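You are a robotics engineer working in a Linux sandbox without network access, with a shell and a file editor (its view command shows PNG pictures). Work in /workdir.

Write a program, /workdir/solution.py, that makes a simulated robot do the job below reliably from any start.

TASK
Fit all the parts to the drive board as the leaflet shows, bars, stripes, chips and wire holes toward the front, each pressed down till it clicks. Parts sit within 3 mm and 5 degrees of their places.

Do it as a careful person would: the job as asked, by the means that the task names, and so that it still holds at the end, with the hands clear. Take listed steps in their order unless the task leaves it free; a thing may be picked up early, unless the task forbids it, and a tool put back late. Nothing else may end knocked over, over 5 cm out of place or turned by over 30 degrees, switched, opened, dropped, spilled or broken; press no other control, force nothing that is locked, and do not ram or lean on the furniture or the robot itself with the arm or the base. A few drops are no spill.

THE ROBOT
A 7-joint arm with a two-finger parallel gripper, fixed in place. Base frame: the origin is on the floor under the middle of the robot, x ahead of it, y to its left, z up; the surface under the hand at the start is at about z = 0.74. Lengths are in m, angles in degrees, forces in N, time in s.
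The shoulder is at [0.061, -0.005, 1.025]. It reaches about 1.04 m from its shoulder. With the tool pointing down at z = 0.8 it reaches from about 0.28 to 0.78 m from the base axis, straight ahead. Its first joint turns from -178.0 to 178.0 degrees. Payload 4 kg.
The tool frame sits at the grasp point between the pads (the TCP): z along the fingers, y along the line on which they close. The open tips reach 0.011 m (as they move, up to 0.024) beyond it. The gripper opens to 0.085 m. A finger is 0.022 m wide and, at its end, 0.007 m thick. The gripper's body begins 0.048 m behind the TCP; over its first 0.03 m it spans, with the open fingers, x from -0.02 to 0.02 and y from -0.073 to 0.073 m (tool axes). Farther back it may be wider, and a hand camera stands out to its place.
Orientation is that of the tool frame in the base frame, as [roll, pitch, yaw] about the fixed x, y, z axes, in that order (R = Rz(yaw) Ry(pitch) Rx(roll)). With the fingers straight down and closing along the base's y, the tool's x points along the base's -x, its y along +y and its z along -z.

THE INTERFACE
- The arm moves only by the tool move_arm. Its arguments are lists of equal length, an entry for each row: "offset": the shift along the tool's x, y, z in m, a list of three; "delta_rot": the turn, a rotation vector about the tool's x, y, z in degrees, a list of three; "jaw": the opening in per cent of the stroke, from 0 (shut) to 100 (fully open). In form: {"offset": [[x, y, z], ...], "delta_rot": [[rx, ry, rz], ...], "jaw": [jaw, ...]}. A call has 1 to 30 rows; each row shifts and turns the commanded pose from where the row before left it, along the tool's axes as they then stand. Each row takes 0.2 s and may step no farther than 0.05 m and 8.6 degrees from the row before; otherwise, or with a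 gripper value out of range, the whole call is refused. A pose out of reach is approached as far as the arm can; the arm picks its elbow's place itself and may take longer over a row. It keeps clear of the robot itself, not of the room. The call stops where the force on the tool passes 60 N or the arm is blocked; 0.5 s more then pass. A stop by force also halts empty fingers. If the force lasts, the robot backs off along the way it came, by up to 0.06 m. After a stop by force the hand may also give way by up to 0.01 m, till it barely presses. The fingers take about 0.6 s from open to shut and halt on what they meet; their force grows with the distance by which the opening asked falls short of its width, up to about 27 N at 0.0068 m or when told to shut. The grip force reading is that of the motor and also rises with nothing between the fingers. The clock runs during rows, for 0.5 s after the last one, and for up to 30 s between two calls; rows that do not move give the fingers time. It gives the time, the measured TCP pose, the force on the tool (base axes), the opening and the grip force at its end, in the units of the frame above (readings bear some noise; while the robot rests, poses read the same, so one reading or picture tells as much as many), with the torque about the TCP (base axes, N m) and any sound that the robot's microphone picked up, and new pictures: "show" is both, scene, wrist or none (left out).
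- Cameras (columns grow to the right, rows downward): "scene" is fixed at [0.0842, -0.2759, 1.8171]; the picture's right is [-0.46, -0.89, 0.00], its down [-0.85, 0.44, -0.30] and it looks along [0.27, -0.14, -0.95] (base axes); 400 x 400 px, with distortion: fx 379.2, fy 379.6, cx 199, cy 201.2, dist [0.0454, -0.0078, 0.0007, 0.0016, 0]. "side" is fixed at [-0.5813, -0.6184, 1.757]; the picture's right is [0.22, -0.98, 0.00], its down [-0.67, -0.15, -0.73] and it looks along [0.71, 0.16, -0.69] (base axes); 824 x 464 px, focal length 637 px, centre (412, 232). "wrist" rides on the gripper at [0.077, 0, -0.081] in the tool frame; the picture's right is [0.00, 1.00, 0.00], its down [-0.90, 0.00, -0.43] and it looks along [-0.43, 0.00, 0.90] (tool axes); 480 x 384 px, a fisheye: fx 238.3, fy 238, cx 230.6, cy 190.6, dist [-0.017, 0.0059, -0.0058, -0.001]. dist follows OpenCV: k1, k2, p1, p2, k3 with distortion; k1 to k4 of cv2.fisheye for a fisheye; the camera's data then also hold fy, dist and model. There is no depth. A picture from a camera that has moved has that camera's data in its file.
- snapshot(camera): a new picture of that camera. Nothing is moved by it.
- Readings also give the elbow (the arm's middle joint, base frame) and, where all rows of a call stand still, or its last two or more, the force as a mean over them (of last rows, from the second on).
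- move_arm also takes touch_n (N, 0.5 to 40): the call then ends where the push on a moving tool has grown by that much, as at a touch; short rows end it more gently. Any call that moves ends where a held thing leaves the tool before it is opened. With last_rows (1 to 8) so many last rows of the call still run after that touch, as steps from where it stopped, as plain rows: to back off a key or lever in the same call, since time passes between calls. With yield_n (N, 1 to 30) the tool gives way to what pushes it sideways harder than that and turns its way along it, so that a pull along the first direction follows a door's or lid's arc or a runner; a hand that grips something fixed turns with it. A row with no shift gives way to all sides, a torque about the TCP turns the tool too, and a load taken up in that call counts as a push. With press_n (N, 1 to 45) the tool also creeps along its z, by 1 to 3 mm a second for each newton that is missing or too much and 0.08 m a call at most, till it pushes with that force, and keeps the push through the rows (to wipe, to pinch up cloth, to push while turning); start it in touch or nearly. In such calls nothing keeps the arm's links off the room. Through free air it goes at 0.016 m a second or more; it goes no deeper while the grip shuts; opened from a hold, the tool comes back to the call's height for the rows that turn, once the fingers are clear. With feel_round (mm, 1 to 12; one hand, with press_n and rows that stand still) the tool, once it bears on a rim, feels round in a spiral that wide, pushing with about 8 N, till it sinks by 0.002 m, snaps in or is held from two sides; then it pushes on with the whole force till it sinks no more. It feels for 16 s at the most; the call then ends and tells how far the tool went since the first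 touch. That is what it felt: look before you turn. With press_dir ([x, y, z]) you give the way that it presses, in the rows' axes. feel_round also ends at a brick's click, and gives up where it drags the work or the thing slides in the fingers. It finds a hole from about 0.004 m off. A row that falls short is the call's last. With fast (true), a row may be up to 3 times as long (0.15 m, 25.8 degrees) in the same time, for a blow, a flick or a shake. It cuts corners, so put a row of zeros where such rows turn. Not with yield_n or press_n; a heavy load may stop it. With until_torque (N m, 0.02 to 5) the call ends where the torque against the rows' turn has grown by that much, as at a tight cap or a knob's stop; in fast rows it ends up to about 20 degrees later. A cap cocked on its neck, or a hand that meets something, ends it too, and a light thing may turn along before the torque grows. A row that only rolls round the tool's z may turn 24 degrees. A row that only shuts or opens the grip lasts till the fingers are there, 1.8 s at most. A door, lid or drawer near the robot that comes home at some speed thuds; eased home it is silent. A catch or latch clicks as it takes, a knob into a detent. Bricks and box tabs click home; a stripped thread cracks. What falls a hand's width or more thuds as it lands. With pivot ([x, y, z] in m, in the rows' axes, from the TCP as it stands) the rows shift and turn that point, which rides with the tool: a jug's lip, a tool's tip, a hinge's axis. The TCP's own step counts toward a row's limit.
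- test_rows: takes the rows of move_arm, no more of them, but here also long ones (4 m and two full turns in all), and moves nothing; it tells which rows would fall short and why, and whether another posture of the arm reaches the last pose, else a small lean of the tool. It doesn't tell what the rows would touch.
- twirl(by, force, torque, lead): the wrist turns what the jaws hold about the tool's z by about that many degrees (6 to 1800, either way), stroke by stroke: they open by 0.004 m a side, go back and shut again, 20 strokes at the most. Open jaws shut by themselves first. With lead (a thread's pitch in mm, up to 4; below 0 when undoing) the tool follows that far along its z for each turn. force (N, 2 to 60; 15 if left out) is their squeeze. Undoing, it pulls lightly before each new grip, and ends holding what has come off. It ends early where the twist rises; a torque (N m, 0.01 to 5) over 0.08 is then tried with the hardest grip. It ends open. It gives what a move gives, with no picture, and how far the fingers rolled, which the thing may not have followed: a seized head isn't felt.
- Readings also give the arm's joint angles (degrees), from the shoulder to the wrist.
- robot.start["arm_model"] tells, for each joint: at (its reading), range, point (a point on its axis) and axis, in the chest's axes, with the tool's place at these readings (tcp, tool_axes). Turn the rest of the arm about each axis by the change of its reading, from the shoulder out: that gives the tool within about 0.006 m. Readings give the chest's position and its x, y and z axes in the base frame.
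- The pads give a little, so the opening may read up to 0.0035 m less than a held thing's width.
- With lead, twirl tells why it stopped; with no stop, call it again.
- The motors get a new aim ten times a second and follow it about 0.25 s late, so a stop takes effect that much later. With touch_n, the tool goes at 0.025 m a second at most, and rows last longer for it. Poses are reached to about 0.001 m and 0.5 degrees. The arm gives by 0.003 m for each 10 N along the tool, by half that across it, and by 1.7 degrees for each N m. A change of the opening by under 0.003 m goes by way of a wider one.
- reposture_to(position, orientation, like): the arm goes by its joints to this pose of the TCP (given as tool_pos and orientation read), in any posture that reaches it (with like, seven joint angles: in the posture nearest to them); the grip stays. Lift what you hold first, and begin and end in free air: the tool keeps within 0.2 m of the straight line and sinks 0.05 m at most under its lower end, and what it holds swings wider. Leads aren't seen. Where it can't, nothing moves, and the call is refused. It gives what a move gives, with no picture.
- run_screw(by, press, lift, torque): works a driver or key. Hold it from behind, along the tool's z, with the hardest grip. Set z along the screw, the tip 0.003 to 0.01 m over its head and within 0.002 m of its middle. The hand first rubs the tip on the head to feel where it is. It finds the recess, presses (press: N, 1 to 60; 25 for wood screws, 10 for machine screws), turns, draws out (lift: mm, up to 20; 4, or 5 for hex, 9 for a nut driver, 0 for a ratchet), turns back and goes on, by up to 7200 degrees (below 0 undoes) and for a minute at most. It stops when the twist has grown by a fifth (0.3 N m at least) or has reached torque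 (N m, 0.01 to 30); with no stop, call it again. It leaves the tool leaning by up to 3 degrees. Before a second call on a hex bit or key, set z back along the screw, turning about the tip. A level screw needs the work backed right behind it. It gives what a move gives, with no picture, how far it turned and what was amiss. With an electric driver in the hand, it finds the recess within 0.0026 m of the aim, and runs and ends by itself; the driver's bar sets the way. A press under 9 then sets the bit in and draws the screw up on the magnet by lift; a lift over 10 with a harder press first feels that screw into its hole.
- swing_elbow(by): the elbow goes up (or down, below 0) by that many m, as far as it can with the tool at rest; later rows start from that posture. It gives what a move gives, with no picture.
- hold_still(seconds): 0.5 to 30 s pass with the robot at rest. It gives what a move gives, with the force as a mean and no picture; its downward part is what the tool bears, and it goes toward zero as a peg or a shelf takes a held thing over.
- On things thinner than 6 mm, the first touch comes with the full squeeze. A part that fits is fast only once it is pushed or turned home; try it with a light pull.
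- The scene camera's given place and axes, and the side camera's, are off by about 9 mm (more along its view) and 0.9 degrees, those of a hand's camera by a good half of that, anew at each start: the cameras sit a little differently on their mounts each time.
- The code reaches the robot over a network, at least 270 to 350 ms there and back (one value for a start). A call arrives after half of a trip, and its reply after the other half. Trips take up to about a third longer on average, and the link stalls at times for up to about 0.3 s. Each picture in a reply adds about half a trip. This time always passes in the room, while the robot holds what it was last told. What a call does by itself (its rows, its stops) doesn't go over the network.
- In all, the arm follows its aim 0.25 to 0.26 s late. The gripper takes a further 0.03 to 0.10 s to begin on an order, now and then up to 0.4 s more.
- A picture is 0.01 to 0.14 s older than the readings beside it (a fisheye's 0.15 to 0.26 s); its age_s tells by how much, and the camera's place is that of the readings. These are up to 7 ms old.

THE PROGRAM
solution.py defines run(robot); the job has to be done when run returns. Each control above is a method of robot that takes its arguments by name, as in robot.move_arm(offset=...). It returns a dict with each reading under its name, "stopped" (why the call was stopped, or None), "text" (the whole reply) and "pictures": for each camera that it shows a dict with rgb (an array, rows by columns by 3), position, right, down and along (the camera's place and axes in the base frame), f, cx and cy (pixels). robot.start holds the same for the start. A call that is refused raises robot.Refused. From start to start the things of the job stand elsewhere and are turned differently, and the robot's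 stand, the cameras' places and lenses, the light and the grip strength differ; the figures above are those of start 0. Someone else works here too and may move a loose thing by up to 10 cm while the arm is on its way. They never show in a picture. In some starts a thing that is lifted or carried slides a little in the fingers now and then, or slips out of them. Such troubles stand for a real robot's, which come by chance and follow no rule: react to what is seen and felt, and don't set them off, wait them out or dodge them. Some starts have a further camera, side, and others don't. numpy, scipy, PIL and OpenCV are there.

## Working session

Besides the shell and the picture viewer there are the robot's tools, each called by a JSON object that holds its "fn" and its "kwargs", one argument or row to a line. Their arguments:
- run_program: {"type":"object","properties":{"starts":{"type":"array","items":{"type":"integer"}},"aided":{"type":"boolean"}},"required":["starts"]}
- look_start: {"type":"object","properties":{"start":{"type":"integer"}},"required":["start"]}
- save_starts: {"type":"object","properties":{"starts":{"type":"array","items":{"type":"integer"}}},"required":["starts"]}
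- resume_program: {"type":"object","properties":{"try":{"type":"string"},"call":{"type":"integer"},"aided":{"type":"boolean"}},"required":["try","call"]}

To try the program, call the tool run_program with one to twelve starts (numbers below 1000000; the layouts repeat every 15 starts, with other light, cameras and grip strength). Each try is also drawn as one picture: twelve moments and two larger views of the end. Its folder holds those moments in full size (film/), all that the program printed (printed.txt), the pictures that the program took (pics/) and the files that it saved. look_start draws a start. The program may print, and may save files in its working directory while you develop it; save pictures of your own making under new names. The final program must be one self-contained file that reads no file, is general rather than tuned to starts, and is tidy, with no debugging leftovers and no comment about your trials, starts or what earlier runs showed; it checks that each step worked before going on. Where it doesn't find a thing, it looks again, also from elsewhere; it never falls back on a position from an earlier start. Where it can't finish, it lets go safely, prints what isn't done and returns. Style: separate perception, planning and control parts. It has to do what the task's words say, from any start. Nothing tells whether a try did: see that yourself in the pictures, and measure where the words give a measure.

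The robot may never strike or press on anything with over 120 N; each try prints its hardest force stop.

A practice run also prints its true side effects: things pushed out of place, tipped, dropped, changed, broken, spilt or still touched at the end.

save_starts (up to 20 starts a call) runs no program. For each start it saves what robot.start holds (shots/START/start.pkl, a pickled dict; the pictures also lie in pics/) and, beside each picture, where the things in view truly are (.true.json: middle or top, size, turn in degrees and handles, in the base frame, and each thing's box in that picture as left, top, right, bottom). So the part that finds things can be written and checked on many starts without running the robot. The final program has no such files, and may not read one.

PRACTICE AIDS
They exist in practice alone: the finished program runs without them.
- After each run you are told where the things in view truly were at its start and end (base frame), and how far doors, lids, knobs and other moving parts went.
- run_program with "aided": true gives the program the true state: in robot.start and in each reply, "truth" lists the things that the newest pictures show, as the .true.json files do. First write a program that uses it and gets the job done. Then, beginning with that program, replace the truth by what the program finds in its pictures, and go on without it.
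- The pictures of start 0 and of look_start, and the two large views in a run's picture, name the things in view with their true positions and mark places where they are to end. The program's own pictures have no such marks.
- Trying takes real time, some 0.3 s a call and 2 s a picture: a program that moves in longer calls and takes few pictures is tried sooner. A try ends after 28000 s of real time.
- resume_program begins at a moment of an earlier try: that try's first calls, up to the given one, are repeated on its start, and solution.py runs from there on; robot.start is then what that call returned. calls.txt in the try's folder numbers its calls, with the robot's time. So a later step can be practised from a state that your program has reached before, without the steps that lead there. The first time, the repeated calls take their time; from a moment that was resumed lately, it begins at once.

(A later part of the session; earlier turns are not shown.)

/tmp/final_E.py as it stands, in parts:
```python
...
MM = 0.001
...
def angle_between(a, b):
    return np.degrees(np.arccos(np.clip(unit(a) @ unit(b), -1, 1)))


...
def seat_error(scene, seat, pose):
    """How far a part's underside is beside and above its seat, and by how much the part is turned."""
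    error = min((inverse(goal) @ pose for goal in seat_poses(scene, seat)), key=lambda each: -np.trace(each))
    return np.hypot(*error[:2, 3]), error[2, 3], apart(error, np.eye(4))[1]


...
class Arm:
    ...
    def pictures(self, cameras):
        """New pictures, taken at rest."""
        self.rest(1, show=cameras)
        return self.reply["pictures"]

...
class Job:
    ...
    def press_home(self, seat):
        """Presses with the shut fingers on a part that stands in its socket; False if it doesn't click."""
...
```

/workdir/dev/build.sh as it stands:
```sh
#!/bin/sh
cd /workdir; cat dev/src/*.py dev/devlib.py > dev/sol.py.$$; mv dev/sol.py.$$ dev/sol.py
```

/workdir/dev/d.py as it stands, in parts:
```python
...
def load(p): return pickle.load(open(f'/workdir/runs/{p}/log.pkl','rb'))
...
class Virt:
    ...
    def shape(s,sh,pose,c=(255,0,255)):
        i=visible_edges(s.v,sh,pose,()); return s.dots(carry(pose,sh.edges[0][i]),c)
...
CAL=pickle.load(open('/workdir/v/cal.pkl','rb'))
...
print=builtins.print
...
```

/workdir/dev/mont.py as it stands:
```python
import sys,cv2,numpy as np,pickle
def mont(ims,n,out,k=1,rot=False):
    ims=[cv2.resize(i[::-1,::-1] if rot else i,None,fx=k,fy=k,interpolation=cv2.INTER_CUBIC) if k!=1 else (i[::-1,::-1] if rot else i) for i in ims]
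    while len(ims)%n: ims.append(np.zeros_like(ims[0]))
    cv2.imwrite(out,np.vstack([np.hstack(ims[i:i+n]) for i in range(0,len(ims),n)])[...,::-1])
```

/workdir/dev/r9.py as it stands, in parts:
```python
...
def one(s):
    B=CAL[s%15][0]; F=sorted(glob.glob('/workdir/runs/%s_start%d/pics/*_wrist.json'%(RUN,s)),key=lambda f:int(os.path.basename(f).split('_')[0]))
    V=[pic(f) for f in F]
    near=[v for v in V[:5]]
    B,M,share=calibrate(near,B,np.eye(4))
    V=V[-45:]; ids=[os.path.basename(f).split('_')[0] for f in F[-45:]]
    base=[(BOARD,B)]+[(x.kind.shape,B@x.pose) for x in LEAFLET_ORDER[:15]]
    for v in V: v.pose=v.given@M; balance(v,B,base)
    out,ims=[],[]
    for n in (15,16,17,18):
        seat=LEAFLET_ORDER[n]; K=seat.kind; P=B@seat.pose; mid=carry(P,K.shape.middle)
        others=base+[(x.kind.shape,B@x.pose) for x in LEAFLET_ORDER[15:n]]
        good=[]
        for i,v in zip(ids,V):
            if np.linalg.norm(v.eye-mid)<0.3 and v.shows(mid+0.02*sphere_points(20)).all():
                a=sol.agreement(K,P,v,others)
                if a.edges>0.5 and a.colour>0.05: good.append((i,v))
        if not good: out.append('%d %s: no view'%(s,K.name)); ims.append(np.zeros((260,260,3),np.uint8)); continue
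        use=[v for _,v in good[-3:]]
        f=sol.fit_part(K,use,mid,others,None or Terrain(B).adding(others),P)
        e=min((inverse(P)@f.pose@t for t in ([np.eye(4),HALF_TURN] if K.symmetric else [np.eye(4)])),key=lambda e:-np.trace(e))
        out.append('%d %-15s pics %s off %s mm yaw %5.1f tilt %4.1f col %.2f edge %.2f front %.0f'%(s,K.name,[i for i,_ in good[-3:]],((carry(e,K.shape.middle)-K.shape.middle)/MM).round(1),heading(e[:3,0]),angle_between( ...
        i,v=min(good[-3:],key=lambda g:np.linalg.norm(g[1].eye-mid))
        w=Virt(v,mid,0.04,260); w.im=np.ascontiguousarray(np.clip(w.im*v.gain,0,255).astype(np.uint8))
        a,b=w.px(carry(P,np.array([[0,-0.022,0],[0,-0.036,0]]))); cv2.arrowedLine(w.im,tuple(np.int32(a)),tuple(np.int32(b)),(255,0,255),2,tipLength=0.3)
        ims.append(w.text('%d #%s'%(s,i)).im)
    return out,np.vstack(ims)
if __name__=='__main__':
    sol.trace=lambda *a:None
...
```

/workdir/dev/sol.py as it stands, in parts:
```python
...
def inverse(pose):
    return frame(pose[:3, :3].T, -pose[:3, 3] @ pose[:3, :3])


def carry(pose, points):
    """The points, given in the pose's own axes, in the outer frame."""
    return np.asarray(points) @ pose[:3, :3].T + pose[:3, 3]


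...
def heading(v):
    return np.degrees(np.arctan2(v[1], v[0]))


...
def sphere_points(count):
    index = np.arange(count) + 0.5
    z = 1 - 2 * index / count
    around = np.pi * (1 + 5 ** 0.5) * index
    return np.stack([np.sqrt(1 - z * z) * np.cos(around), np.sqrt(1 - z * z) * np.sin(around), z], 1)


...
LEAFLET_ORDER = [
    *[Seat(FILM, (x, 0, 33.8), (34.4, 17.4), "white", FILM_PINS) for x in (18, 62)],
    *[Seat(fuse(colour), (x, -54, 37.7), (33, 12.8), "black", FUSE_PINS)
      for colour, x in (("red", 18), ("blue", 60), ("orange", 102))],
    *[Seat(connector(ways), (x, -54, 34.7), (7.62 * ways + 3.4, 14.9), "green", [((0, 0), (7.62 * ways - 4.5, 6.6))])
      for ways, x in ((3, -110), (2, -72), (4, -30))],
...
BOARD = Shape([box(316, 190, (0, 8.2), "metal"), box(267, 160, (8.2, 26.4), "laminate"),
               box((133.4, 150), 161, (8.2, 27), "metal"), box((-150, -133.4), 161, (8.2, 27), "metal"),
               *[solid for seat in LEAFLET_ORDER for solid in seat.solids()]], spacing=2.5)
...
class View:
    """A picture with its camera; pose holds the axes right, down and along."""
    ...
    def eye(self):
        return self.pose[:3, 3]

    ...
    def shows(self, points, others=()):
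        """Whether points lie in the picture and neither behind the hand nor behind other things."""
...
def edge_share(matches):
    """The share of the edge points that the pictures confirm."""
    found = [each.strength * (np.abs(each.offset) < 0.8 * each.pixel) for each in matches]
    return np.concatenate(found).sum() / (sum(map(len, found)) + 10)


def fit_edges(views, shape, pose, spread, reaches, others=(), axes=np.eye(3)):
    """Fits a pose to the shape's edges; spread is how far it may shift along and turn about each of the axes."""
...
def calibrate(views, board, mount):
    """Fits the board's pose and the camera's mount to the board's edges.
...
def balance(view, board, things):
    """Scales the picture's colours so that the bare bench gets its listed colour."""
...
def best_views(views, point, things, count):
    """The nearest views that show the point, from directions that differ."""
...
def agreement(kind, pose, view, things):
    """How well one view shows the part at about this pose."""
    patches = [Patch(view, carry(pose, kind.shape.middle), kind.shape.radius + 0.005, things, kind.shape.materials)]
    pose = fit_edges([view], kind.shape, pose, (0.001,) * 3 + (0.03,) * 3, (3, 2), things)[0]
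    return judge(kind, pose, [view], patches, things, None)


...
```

```bash
cd /workdir; sed -n 1,30p solution.py; sed -n 1206,1406p solution.py; sed -n 2202,2232p solution.py
```

```text
"""Fits the nineteen parts of the drive board in the order of its leaflet.

The file has five sections: geometry, the catalogue of things, perception,
planning and control. Poses are 4 x 4 matrices in the base frame, lengths are
in metres (in the catalogue in millimetres) and angles are in degrees.
"""
import contextlib
import dataclasses
import functools
import itertools
import re
from dataclasses import dataclass, field

import cv2
import numpy as np
from scipy import ndimage
from scipy.spatial import ConvexHull
from scipy.spatial.transform import Rotation

cv2.setNumThreads(1)


# =============================================================================
# Geometry
# =============================================================================

MM = 0.001
X, Y, Z = np.eye(3)


def best_views(views, point, things, count):
    """The nearest views that show the point, from directions that differ."""
    cloud = point + 0.012 * sphere_points(14) * (1, 1, 0.3) + 0.005 * Z
    merit = np.array([view.shows(cloud, things).mean() ** 2 / np.linalg.norm(view.eye - point) ** 2 for view in views])
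    sights = unit([view.eye - point for view in views])
    chosen = []
    while merit.max() > 2 and len(chosen) < count:
        chosen.append(merit.argmax())
        merit = merit * np.clip(np.linalg.norm(sights - sights[chosen[-1]], axis=1) / 0.5, 0, 1)
    return [views[index] for index in chosen]


def mark_evidence(shape, pose, views, things):
    """Over how many pixels of their borders the black and white marks show their contrast."""
    total = 0.0
    for view in views:
        index = visible_edges(view, shape, pose, things)
        index = index[shape.contrasts[shape.edges[5][index]] != 0]
        if len(index):
            points, _, outward, cap, _, number, _ = (column[index] for column in shape.edges)
            outward = np.where(np.abs(np.sum(outward * shape.marks[number], 1))[:, None] > 0.5, cap, outward)
            pixels = view.project(carry(pose, points + np.multiply.outer([-1.2 * MM, 1.2 * MM], outward)))
            inside, outside = tone(view.sample(pixels))[..., 0]
            width = np.linalg.norm(pixels[0] - pixels[1], axis=1)
            total += np.minimum(width, 4) @ (np.tanh((outside - inside) / 0.25) * shape.contrasts[number] - 0.25)
    return total * shape.spacing / (2.5 * MM)


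@dataclass(eq=False)
class Sighting:
    """A part's pose with its evidence, the colours' and edges' agreement (up to 1) and its lead over twins."""
    kind: Kind
    pose: np.ndarray
    score: float
    colour: float
    edges: float
    sure_of_top: float = np.inf
    sure_of_front: float = np.inf

    @property
    def credible(self):
        return (self.colour > 0.15 and self.edges > 0.4) or (self.colour > 0.05 and self.edges > 0.5)

    @property
    def recognised(self):
        """Credible enough for a part that is expected here; shade may spoil its colour."""
        return self.credible or (self.colour > -0.15 and self.edges > 0.55)

    @property
    def clear(self):
        return self.colour > 0.35 and self.edges > 0.6

    @property
    def certain(self):
        return (self.colour > 0.1 and self.edges > (0.6 if self.kind.ribbed else 0.5)
                and min(self.sure_of_top, self.sure_of_front) > self.kind.lead)

    @property
    def telling_side(self):
        """The direction from which a further look would clear up a doubt, or zero."""
        return self.pose[:3, :3] @ self.kind.face * (self.sure_of_front < self.kind.lead)

    def holds(self, point):
        """Whether a point lies in the part or close by."""
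        shape, local = self.kind.shape, carry(inverse(self.pose), point)
        return (np.abs(local - shape.middle) < (shape.high - shape.low) / 2 + 3 * MM).all()

    @property
    def middle(self):
        return carry(self.pose, self.kind.shape.middle)


def judge(kind, pose, views, patches, things, terrain):
    """Weighs the evidence of colours, edges and marks for a pose."""
    shape = kind.shape
    colours = np.hstack([patch.covered(shape, pose) for patch in patches])
    found = [match_edges(view, shape, pose, 1.5, things) for view in views]
    edges = sum(np.sum((each.strength * np.exp(-(each.offset / each.pixel) ** 2) - 0.35) * shape.spacing / each.pixel)
                for each in found)
    score = colours.sum() + (16 if kind.ribbed else 4) * edges + 6 * mark_evidence(shape, pose, views, things)
    if terrain:
        score -= len(colours) * ground_misfit(shape, terrain, pose[None, :3, :3], carry(pose, shape.middle)[None])[0]
    return Sighting(kind, pose, score, colours.sum() / (EVIDENCE_CAP * len(colours) + 30), edge_share(found))


def can_roll(kind, pose):
    return kind is CAN and abs(pose[2, 2]) < 0.5


def settled(kind, pose, terrain):
    """The nearest pose in which the part rests flat on the terrain."""
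    up = max((up for up, _ in kind.rests), key=lambda up: pose[2, :3] @ up)
    if can_roll(kind, pose):
        up = pose[2, :3] * (1, 1, 0)
    rotation = aligning(pose[:3, :3] @ up, Z) @ pose[:3, :3]
    pose = frame(rotation, carry(pose, kind.hub) - rotation @ kind.hub)
    return shifted(pose, -Z * terrain.clearance(carry(pose, kind.shape.corners), -3).min())


def refine(kind, pose, flat, views, patches, things, terrain):
    """The sighting after a fit to the edges, either flat on the terrain or free."""
    if flat:
        pose = settled(kind, pose, terrain)
        spread = 0.005, 0.005, 0.0001, 0.1 if can_roll(kind, pose) else 1e-5, 1e-5, 0.1
        pose = fit_edges(views, kind.shape, pose, spread, (3.5, 2.5, 2, 1.5), things, turn(Z, heading(pose[:3, 2])))[0]
    else:
        pose = fit_edges(views, kind.shape, pose, (0.002,) * 3 + (0.1,) * 3, (2.5, 2, 1.5, 1.5), things)[0]
    sighting = judge(kind, pose, views, patches, things, terrain)
    sighting.score += flat * 0.04 * abs(sighting.score)
    return sighting


def best_of(kind, poses, *context):
    """The best sighting from first guesses of the pose, each tried flat and free, and from its twins."""
    def refined(poses):
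        return max((refine(kind, pose, flat, *context) for pose in poses for flat in (True, False)),
                   key=lambda each: each.score)

    best = refined(poses)
    twins = sorted((judge(kind, pose, *context) for pose in kind.twins(best.pose)), key=lambda each: -each.score)
    if not np.allclose(twins[0].pose, best.pose):
        best = refined([twins[0].pose])
    for twin in twins[1:]:
        lead = twins[0].score - twin.score
        if twin.pose[:3, 2] @ twins[0].pose[:3, 2] < 0.9:
            best.sure_of_top = min(best.sure_of_top, lead)
        elif twin.pose[:3, 0] @ twins[0].pose[:3, 0] < 0.9:
            best.sure_of_front = min(best.sure_of_front, lead)
    return best


def fit_part(kind, views, guess, things, terrain, expected=None):
    """The best sighting of a part near a place; the search ends as soon as one is clear."""
    if not views:
        return None
    patches = [Patch(view, guess, kind.shape.radius + 0.015, things, kind.shape.materials) for view in views]
    context = views, patches, things, terrain
    best = None if expected is None else best_of(kind, [expected], *context)
    if not (best and best.clear):
        best = best_of(kind, ([best.pose] if best else []) + search_pose(kind, patches, terrain, guess), *context)
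    if not best.clear and best.colour > 0.15:
        best = best_of(kind, [best.pose] + search_round(kind, patches, terrain, best.pose)[:2], *context)
    if kind.symmetric and expected is not None:
        best.pose = min((best.pose, best.pose @ HALF_TURN), key=lambda pose: apart(pose, expected)[1])
    return best


def agreement(kind, pose, view, things):
    """How well one view shows the part at about this pose."""
    patches = [Patch(view, carry(pose, kind.shape.middle), kind.shape.radius + 0.005, things, kind.shape.materials)]
    pose = fit_edges([view], kind.shape, pose, (0.001,) * 3 + (0.03,) * 3, (3, 2), things)[0]
    return judge(kind, pose, [view], patches, things, None)


def track(part, views, things, terrain):
    """A new sighting of a known part from close views, the newest last, or None if it is gone.

    Views from before the part has moved are dropped.
    """
    def fitted(chosen):
        return fit_part(part.kind, chosen, part.middle, things, terrain, part.pose)

    seen = agreement(part.kind, part.pose, views[-1], things)
    absent = seen.colour < -0.2
    if len(views) > 1 and not seen.recognised:
        alone = fitted(views[-1:])
        if absent or (alone.clear and alone.edges > seen.edges + 0.2):
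            del views[:-1]
            return alone if alone.recognised else None
    sighting = fitted(views[-4:])
    return sighting if sighting.recognised or (len(views) == 1 and not absent) else None


def locate_held(view, part, expected, things):
    """The pose of a part between the fingers, which may have slid or turned there, and the share of its edges seen.

    One picture tells little along the line of sight, so that way the part is taken to be where it was.
    The fingers square neither a round part nor a card that they have taken off the ground.
    """
    kind, shape, closing = part.kind, part.kind.shape, view.tool[:3, 1]
    middle = carry(expected, shape.middle)
    across = unit(np.cross(closing, middle - view.eye))
    axes = np.stack([across, closing, np.cross(across, closing)], 1)

    def fitted(shift, angle):
        pose = nudged(expected, np.r_[shift * MM * across, np.radians(angle) * closing], middle)
        spread = 1.5 * MM, MM, 0.2 * MM, 0.003, 0.006, 0.003
        pose, found = fit_edges([view], shape, pose, spread, (4, 2.5, 1.5), things, axes)
        share = edge_share(found)
        return share - abs(shift) / 50 - bool(angle) * (0.15 + abs(angle) / 100), pose, share

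    for angles in ([0], range(-24, 25, 6)):
        fits = [fitted(shift, angle) for shift in range(-9, 10, 3) for angle in angles]
        _, pose, share = max(fits, key=lambda fit: fit[0])
        if share > 0.45:
            break
    if kind is CAN or kind.lies_flat(part.pose[2, :3]):
        play = (1e-4,) * 5 + (0.05,) if kind is CAN else (0.5 * MM,) * 3 + (0.03, 0.003, 0.03)
        pose = fit_edges([view], shape, pose, play, (3, 2, 1.5), things, pose[:3, :3])[0]
    return pose, share


# =============================================================================
# Control: the job
# =============================================================================

CLOSE, WIDE, STANDOFF, TALLEST = 0.14, 0.27, 0.048, 0.048
TRIES_PER_PART = 14
HEAVIEST = 4.0  # newtons; a greater load means that the part is caught on something
THINNEST, WIDTH_TOLERANCE, FARTHEST_SLIDE = 0.8 * MM, 3.6 * MM, 13 * MM
SURVEYS = [(WIDE, [(0.4, -0.17), (0.2, -0.19), (0, -0.19), (-0.2, -0.19), (-0.4, -0.17),
                   (-0.38, 0.08), (-0.19, 0.09), (0, 0.09), (0.19, 0.09), (0.38, 0.08)]),
           (0.22, [(0.48, 0.17), (0.28, 0.2), (0.1, 0.02), (-0.1, 0.02), (-0.28, 0.2), (-0.48, 0.13), (-0.48, -0.08),
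                   (-0.29, -0.05), (-0.3, -0.27), (0, -0.27), (0.3, -0.27), (0.29, -0.05), (0.48, -0.08)])]


class Setback(Exception):
    """A step did not work out; the job looks again and goes on from what it then sees."""


class DeadEnd(Exception):
    """The job can't be finished."""


@dataclass
class Load:
    """The part in the hand, with its pose in the tool's frame and its width between the pads."""
    part: Sighting
    grip: np.ndarray
    width: float
```

```bash
cd /workdir/dev; cat > r12.py <<'E'
from d import *
from multiprocessing import Pool
RUN=sys.argv[1]; STARTS=[int(a) for a in sys.argv[2:]]
def pic(f):
    d=json.load(open(f)); d['rgb']=cv2.imread(f[:-4]+'png')[...,::-1].copy(); return View(d)
def one(s):
    F=sorted(glob.glob('/workdir/runs/%s_start%d/pics/*_wrist.json'%(RUN,s)),key=lambda f:int(os.path.basename(f).split('_')[0]))
    V=[pic(f) for f in F]
    B,M,share=calibrate(V[:5],CAL[s%15][0],np.eye(4))
    allp=[(BOARD,B)]+[(x.kind.shape,B@x.pose) for x in LEAFLET_ORDER]
    V=[v for v in V[10:] if np.linalg.norm(v.eye-B[:3,3])<0.3]
    for v in V: v.pose=v.given@M; balance(v,B,allp[:1])
    out=[]
    for n,seat in enumerate(LEAFLET_ORDER):
        K=seat.kind; P=B@seat.pose; mid=carry(P,K.shape.middle)
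        others=[t for i,t in enumerate(allp) if i!=n+1]
        cloud=mid+0.01*sphere_points(14)*(1,1,0.3)+0.008*Z
        near=[v for v in V if np.linalg.norm(v.eye-mid)<0.2 and v.shows(cloud,others).mean()>0.7][-14:]
        good=[v for v in near if (lambda a:a.edges>0.5 and a.colour>0.05)(sol.agreement(K,P,v,others))]
        use=sol.best_views(good,mid,others,5) if good else []
        if not use: out.append((n,0,np.nan,np.nan,np.nan,np.nan)); continue
        pose,found=sol.fit_edges(use,K.shape,P,(0.002,)*3+(0.1,)*3,(3.5,2.5,2,1.5,1.5),others)
        e=inverse(P)@pose
        out.append((n,len(use),np.degrees(e[0,2]),np.degrees(e[1,2]),heading(e[:3,0]),sol.edge_share(found)))
    return out
if __name__=='__main__':
    R=Pool(2).map(one,STARTS,1)
    print(' '*17,''.join('%-15d'%s for s in STARTS))
    for n,seat in enumerate(LEAFLET_ORDER):
        print('%-16s'%seat.kind.name,''.join('%4.1f %4.1f(%d)%s  '%(r[n][2],r[n][3],r[n][1],'*' if np.hypot(*r[n][2:4])>3 else ' ') for r in R))
E
time OMP_NUM_THREADS=1 timeout 560 python3 r12.py 031 $(seq 1010 1019)
```

```text
                  1010           1011           1012           1013           1014           1015           1016           1017           1018           1019           
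film capacitor   -1.0 -1.0(5)   -1.0 -1.9(5)   -0.3 -0.5(5)   -2.8  2.7(5)*  -0.9 -1.3(5)   -3.6 -0.2(5)*  -5.0 -0.9(5)*  -1.9  1.3(5)   -3.9 -0.1(4)*  -1.7 -1.5(3)   
film capacitor    0.1 -1.1(5)   -0.1 -2.8(5)   -1.2 -0.8(5)    1.3  0.2(5)   -2.3 -4.7(4)*   0.3 -2.4(5)    0.3  2.4(4)   -1.2  3.2(5)*  -1.4 -0.9(5)   -0.2 -1.1(5)   
red fuse         -0.3 -1.7(5)   -1.1 -4.8(5)*  -0.3  0.5(5)   -1.3 -0.6(5)   -0.8 -2.9(5)*  -1.1  2.5(5)    0.4  1.1(5)   -0.1  1.7(5)    1.3 -1.1(4)   -2.2  0.1(5)   
blue fuse        -0.5 -0.8(5)   -0.7  1.5(5)    0.5  0.4(5)    0.1  0.8(5)    1.3  0.4(5)    0.4 -1.6(5)   -0.4  1.0(5)    0.3  0.2(5)   -0.8 -1.4(5)   -0.1 -2.2(5)   
orange fuse      -0.8 -1.5(5)    0.3  0.4(5)   -1.5  0.9(5)    0.9 -0.3(5)    0.3 -2.7(5)   -1.2 -1.8(5)    0.0 -0.6(5)    0.1  0.6(5)   -0.0  1.3(5)    1.7 -1.2(5)   
3-way connector   1.1 -2.6(4)    0.5 -1.6(5)   -1.6 -2.4(5)   -0.1 -0.6(5)   -0.8 -1.0(5)   -0.4  0.6(5)    0.8 -3.9(5)*   0.7 -1.5(5)   -0.3  3.4(5)*   0.8 -2.5(5)   
2-way connector   3.2 -1.2(5)*   0.0 -1.0(4)   -0.2 -1.9(5)   -0.1  0.5(5)    1.8 -1.4(5)    0.0 -1.4(5)   -1.2  1.7(5)    1.5 -1.0(5)    0.5  0.7(5)    1.2 -2.1(5)   
4-way connector   0.3 -1.5(5)   -1.6 -1.1(5)   -1.0 -1.6(5)   -0.6  0.3(5)   -0.5 -2.5(5)   -0.9 -2.2(5)   -0.7  1.5(5)    0.5  1.8(5)   -0.2  1.3(5)    0.3 -2.5(3)   
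relay            -2.1  1.6(5)   -2.0  1.3(5)    0.8  0.1(5)   -2.0  2.1(5)   -2.5  1.7(5)*  -2.2  1.8(5)   -1.6  1.2(4)   -1.3  0.9(5)    1.2  0.0(5)   -2.0 -1.0(5)   
relay             1.5 -3.8(3)*  -0.8 -0.1(5)   -0.4 -0.3(5)   -1.3 -0.5(5)   -2.3  1.5(2)   -0.5  1.1(5)   -4.0 -1.4(3)*  -0.3  2.1(5)    0.5  2.1(4)   -1.1 -0.0(5)   
relay            -0.0 -0.6(2)   -1.1  0.5(5)   -1.1 -0.6(5)   -2.2  1.3(4)    1.2  1.7(3)    1.5  1.9(5)    0.4  2.1(3)   -0.7  3.4(5)*   1.8  2.9(2)*   0.9  1.2(5)   
red card          0.7  0.3(5)   -0.0  0.1(5)    0.2 -0.1(5)    0.2 -1.6(5)    0.4 -2.5(5)   -0.1  0.5(4)   -0.2  0.3(5)   -0.1  0.0(5)    0.2 -0.1(5)    0.3 -0.4(5)   
purple card       1.8 -0.1(3)   -0.1  0.4(5)    0.3  0.5(5)    1.1 -1.7(5)    0.5 -0.8(5)    0.4 -2.6(5)    1.0  1.8(3)    0.0  0.1(5)   -0.1 -2.6(5)   -0.0  0.1(4)   
ring inductor    -2.9  0.7(5)*  -0.3  0.8(5)    0.3  1.1(5)   -0.0 -0.5(4)    0.8  0.4(5)   -0.8 -0.4(4)    0.6  0.4(3)    0.4  0.8(5)    8.2 -1.1(2)*  -2.0 -1.4(2)   
power module      nan  nan(0)    nan  nan(0)    nan  nan(0)    nan  nan(0)    nan  nan(0)    nan  nan(0)    nan  nan(0)    nan  nan(0)    nan  nan(0)    nan  nan(0)   
heat sink        -0.2 -0.1(3)    0.1 -0.0(4)   -1.0  0.2(5)   -0.1  0.5(2)    0.1  0.5(5)    0.2 -0.6(5)    0.2  0.3(3)   -1.5  0.5(4)   -0.3 -0.3(5)   -0.0 -0.0(4)   
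round capacitor  -1.1  0.7(4)   -0.2 -0.2(2)    0.6 -0.7(5)    1.1  1.3(2)    0.1 -1.4(2)    1.3  0.1(3)   -0.3  0.3(2)   -0.0 -0.4(5)   -0.5 -0.4(3)    0.5 -0.7(1)   
round capacitor  -0.8 -0.2(1)    1.3 -1.2(1)    0.0 -0.5(2)    0.6 -0.1(1)   -1.1  0.8(1)    1.1  0.9(1)    nan  nan(0)    nan  nan(0)    0.4  0.4(1)    nan  nan(0)   
transformer      -0.5 -5.0(1)*   1.0 -0.5(1)    0.4 -1.1(1)    0.2  1.7(1)    0.1 -0.7(1)   -0.1  0.2(1)    0.2 -0.7(1)    2.8  0.2(1)    0.7 -1.4(1)   -0.8  1.0(1)   
real	1m11.557s
user	2m9.397s
sys	0m2.424s
```

```bash
cd /workdir; python3 - <<'E'
import json,glob
T=[t for f in glob.glob('shots/*/pics/000_scene.true.json') for t in json.load(open(f))['things']]
print(sorted({t.get('tilt',-1) for t in T})); print(T[0])
E
cat > solution.py <<'E'
def run(robot):
    r = robot.move_arm(offset=[[0, 0, 0]], delta_rot=[[0, 0, 0]], jaw=[100], show="both")
    truth = r["truth"]
    for t in (truth["things"] if isinstance(truth, dict) else truth):
        print({k: v for k, v in t.items() if k not in ("box", "size", "handles")})
E
```

```text
[0, 6, 21, 51, 66, 68, 69, 82, 87, 88, 90, 93, 98, 100, 101, 104, 180]
{'name': 'film capacitor', 'centre': [0.415, -0.255, 0.747], 'size': [0.032, 0.015, 0.031], 'yaw': 34.0, 'tilt': 90, 'foot_top_z': [0.74, 0.755], 'box': [212, 222, 224, 234]}
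```

{"fn": "resume_program", "kwargs": {
  "try": "031_start1017",
  "call": 1250,
  "aided": true
}}

```text
start 1017: the program ran to its end; ended at 2318 s after 1 calls; force stops 0; side effects: none; picture: runs/035_start1017/film.png
truly, at the start (base frame, m): film capacitor middle [0.54, -0.359, 0.747], turned -3.0 degrees; film capacitor middle [0.454, 0.498, 0.747], turned 72.0 degrees; red fuse middle [0.443, -0.051, 0.744], turned 90.0 degrees; blue fuse middle [0.379, 0.376, 0.744], turned 82.0 degrees; orange fuse middle [0.397, 0.055, 0.744], turned -63.0 degrees; three-way connector middle [0.683, -0.005, 0.747], turned -82.0 degrees; two-way connector middle [0.689, 0.054, 0.752], turned -131.0 degrees; four-way connector middle [0.385, 0.289, 0.752], turned 143.0 degrees; cube relay middle [0.505, 0.499, 0.756], turned 95.0 degrees; cube relay middle [0.657, -0.348, 0.751], turned 125.0 degrees; cube relay middle [0.582, 0.512, 0.756], turned -116.0 degrees; red card middle [0.605, -0.144, 0.774], turned -90.0 degrees; purple card middle [0.573, 0.38, 0.774], turned -90.0 degrees; ring inductor middle [0.406, 0.121, 0.759], turned 125.0 degrees; power module middle [0.558, 0.273, 0.753], turned 180.0 degrees; round capacitor middle [0.694, 0.516, 0.764], turned -22.0 degrees
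truly, at the end (base frame, m): film capacitor middle [0.558, 0.073, 0.783], turned -90.0 degrees; film capacitor middle [0.558, 0.028, 0.783], turned -90.0 degrees; red fuse middle [0.504, 0.072, 0.784], turned -90.0 degrees; blue fuse middle [0.504, 0.03, 0.784], turned -90.0 degrees; orange fuse middle [0.504, -0.012, 0.784], turned -90.0 degrees; three-way connector middle [0.504, 0.2, 0.78], turned -91.0 degrees; two-way connector middle [0.504, 0.162, 0.78], turned -90.0 degrees; four-way connector middle [0.504, 0.12, 0.78], turned -90.0 degrees; cube relay middle [0.554, 0.198, 0.783], turned -90.0 degrees; cube relay middle [0.554, 0.118, 0.783], turned -90.0 degrees; cube relay middle [0.554, 0.158, 0.783], turned -90.0 degrees; red card middle [0.57, -0.018, 0.791], turned -90.0 degrees; purple card middle [0.539, -0.018, 0.791], turned -90.0 degrees; ring inductor middle [0.61, 0.134, 0.786], turned 90.0 degrees; power module middle [0.613, -0.012, 0.78], turned -90.0 degrees; round capacitor middle [0.61, 0.085, 0.791], turned -90.0 degrees
{'name': 'film capacitor', 'centre': [0.558, 0.073, 0.783], 'yaw': -90.0, 'tilt': 2, 'foot_top_z': [0.767, 0.799]}
{'name': 'film capacitor', 'centre': [0.558, 0.028, 0.783], 'yaw': -90.0, 'tilt': 1, 'foot_top_z': [0.767, 0.798]}
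{'name': 'red fuse', 'centre': [0.504, 0.072, 0.784], 'yaw': -90.0, 'tilt': 0, 'foot_top_z': [0.767, 0.8]}
{'name': 'blue fuse', 'centre': [0.504, 0.03, 0.784], 'yaw': -90.0, 'tilt': 0, 'foot_top_z': [0.767, 0.8]}
{'name': 'orange fuse', 'centre': [0.504, -0.012, 0.784], 'yaw': -90.0, 'tilt': 0, 'foot_top_z': [0.767, 0.8]}
{'name': 'three-way connector', 'centre': [0.504, 0.2, 0.78], 'yaw': -91.0, 'tilt': 1, 'foot_top_z': [0.767, 0.792]}
{'name': 'two-way connector', 'centre': [0.504, 0.162, 0.78], 'yaw': -90.0, 'tilt': 1, 'foot_top_z': [0.767, 0.792]}
{'name': 'four-way connector', 'centre': [0.504, 0.12, 0.78], 'yaw': -90.0, 'tilt': 0, 'foot_top_z': [0.767, 0.792]}
{'name': 'cube relay', 'centre': [0.554, 0.198, 0.783], 'yaw': -90.0, 'tilt': 0, 'foot_top_z': [0.767, 0.798]}
{'name': 'cube relay', 'centre': [0.554, 0.118, 0.783], 'yaw': -90.0, 'tilt': 1, 'foot_top_z': [0.767, 0.798]}
{'name': 'cube relay', 'centre': [0.554, 0.158, 0.783], 'yaw': -90.0, 'tilt': 0, 'foot_top_z': [0.767, 0.798]}
{'name': 'red card', 'centre': [0.57, -0.018, 0.791], 'yaw': -90.0, 'tilt': 0, 'foot_top_z': [0.767, 0.814]}
{'name': 'purple card', 'centre': [0.539, -0.018, 0.791], 'yaw': -90.0, 'tilt': 0, 'foot_top_z': [0.767, 0.814]}
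{'name': 'ring inductor', 'centre': [0.61, 0.134, 0.786], 'yaw': 90.0, 'tilt': 0, 'foot_top_z': [0.767, 0.806]}
{'name': 'power module', 'centre': [0.613, -0.012, 0.78], 'yaw': -90.0, 'tilt': 1, 'foot_top_z': [0.767, 0.793]}
{'name': 'round capacitor', 'centre': [0.61, 0.085, 0.791], 'yaw': -90.0, 'tilt': 0, 'foot_top_z': [0.767, 0.814]}
```

```bash
cd /workdir; cp solution.py /tmp/truth_probe.py; cp /tmp/final_E.py solution.py
```

```text
(no output)
```

```bash
cd /workdir; stat -c '%y %n' /tmp/final_*.py runs/030_start1008/solution.py runs/029_start1008/solution.py; df -h /workdir | tail -1; cat > /tmp/tilt_wrapper.py <<'E'


def true_state(job, seat):
    job.arm.pictures("wrist")
    truth = job.arm.reply["truth"]
    things = truth["things"] if isinstance(truth, dict) else truth
    middle = carry(job.scene.board @ seat.pose, seat.kind.shape.middle)
    near = [t for t in things if np.linalg.norm(np.array(t["centre"]) - middle) < 0.008]
    return near[0].get("tilt") if near else None


plain_confirm, plain_release, NOTE = Job.confirm, Job.release, {}


def release(self, gap):
    load = self.load
    NOTE.update(slant=angle_between(self.arm.pose[:3, 2], -Z), held=self.arm.pose @ load.grip)
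    plain_release(self, gap)


def confirm(self, part, seat):
    plain_confirm(self, part, seat)
    aside, above, angle = seat_error(self.scene, seat, NOTE["held"])
    before = true_state(self, seat)
    clicked = self.press_home(seat)
    after = true_state(self, seat)
    with open("tilts.txt", "a") as file:
        file.write(f"{seat.kind.name};{before};{after};{clicked};{len(self.arm.pops)};{NOTE['slant']:.0f};"
                   f"{aside / MM:.1f};{above / MM:.1f};{angle:.1f}\n")


Job.confirm, Job.release = confirm, release
plain_run = run


def run(robot):
    plain_run(robot)
    truth = robot.move_arm(offset=[[0, 0, 0]], delta_rot=[[0, 0, 0]], jaw=[100], show="both")["truth"]
    print("tilts at the end", [t.get("tilt") for t in (truth["things"] if isinstance(truth, dict) else truth)])
E
cat /tmp/final_E.py /tmp/tilt_wrapper.py > solution.py; python3 -c "import solution; print('ok')"
```

```text
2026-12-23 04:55:09.517906343 +0000 /tmp/final_D.py
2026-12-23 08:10:27.819591688 +0000 /tmp/final_E.py
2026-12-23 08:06:10.183800461 +0000 runs/030_start1008/solution.py
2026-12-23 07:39:22.377456816 +0000 runs/029_start1008/solution.py
/dev/vda        252G   11G   71G  14% /
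ok
```

```bash
cd /workdir; stat -c '%y | %w | %n' runs/03[2-5]*/solution.py runs/03[2-5]*/film.png runs/031_start1010/{solution.py,film.png,calls.txt} runs/031_start1010 runs/028_start1000/{solution.py,film.png}; ls -l --time-style=full-iso /tmp/final_* /tmp/src_round* -d
```

```text
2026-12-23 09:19:07.781640750 +0000 | 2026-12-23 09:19:07.779648867 +0000 | runs/032_start1015/solution.py
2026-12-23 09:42:55.365295433 +0000 | 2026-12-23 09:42:55.359717114 +0000 | runs/033_start1017/solution.py
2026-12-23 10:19:01.275102065 +0000 | 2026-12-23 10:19:01.271820658 +0000 | runs/034_start1017/solution.py
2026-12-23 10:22:50.618034322 +0000 | 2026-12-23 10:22:50.615831622 +0000 | runs/035_start1017/solution.py
1970-01-01 00:00:00.000000000 +0000 | 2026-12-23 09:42:07.699714835 +0000 | runs/032_start1015/film.png
1970-01-01 00:00:00.000000000 +0000 | 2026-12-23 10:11:28.983799036 +0000 | runs/033_start1017/film.png
1970-01-01 00:00:00.000000000 +0000 | 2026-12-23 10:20:22.411824537 +0000 | runs/034_start1017/film.png
1970-01-01 00:00:00.000000000 +0000 | 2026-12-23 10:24:01.363835004 +0000 | runs/035_start1017/film.png
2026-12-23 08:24:11.387491278 +0000 | 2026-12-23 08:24:11.383491278 +0000 | runs/031_start1010/solution.py
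1970-01-01 00:00:00.000000000 +0000 | 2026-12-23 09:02:53.403602285 +0000 | runs/031_start1010/film.png
1970-01-01 00:00:00.000000000 +0000 | 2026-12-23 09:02:53.403602285 +0000 | runs/031_start1010/calls.txt
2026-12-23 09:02:53.639602297 +0000 | 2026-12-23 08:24:11.379491278 +0000 | runs/031_start1010
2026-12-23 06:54:30.384963401 +0000 | 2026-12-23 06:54:30.379234032 +0000 | runs/028_start1000/solution.py
1970-01-01 00:00:00.000000000 +0000 | 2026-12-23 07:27:24.015328385 +0000 | runs/028_start1000/film.png
-rw-r--r-- 1 agent agent 131679 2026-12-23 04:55:09.517906343 +0000 /tmp/final_D.py
-rw-r--r-- 1 agent agent 135921 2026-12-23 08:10:27.819591688 +0000 /tmp/final_E.py
drwxr-xr-x 2 agent agent   4096 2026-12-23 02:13:57.510119700 +0000 /tmp/src_roundB
drwxr-xr-x 2 agent agent   4096 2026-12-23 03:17:51.581456963 +0000 /tmp/src_roundC
drwxr-xr-x 2 agent agent   4096 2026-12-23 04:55:09.519900556 +0000 /tmp/src_roundD
drwxr-xr-x 2 agent agent   4096 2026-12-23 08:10:27.827516059 +0000 /tmp/src_roundE
```

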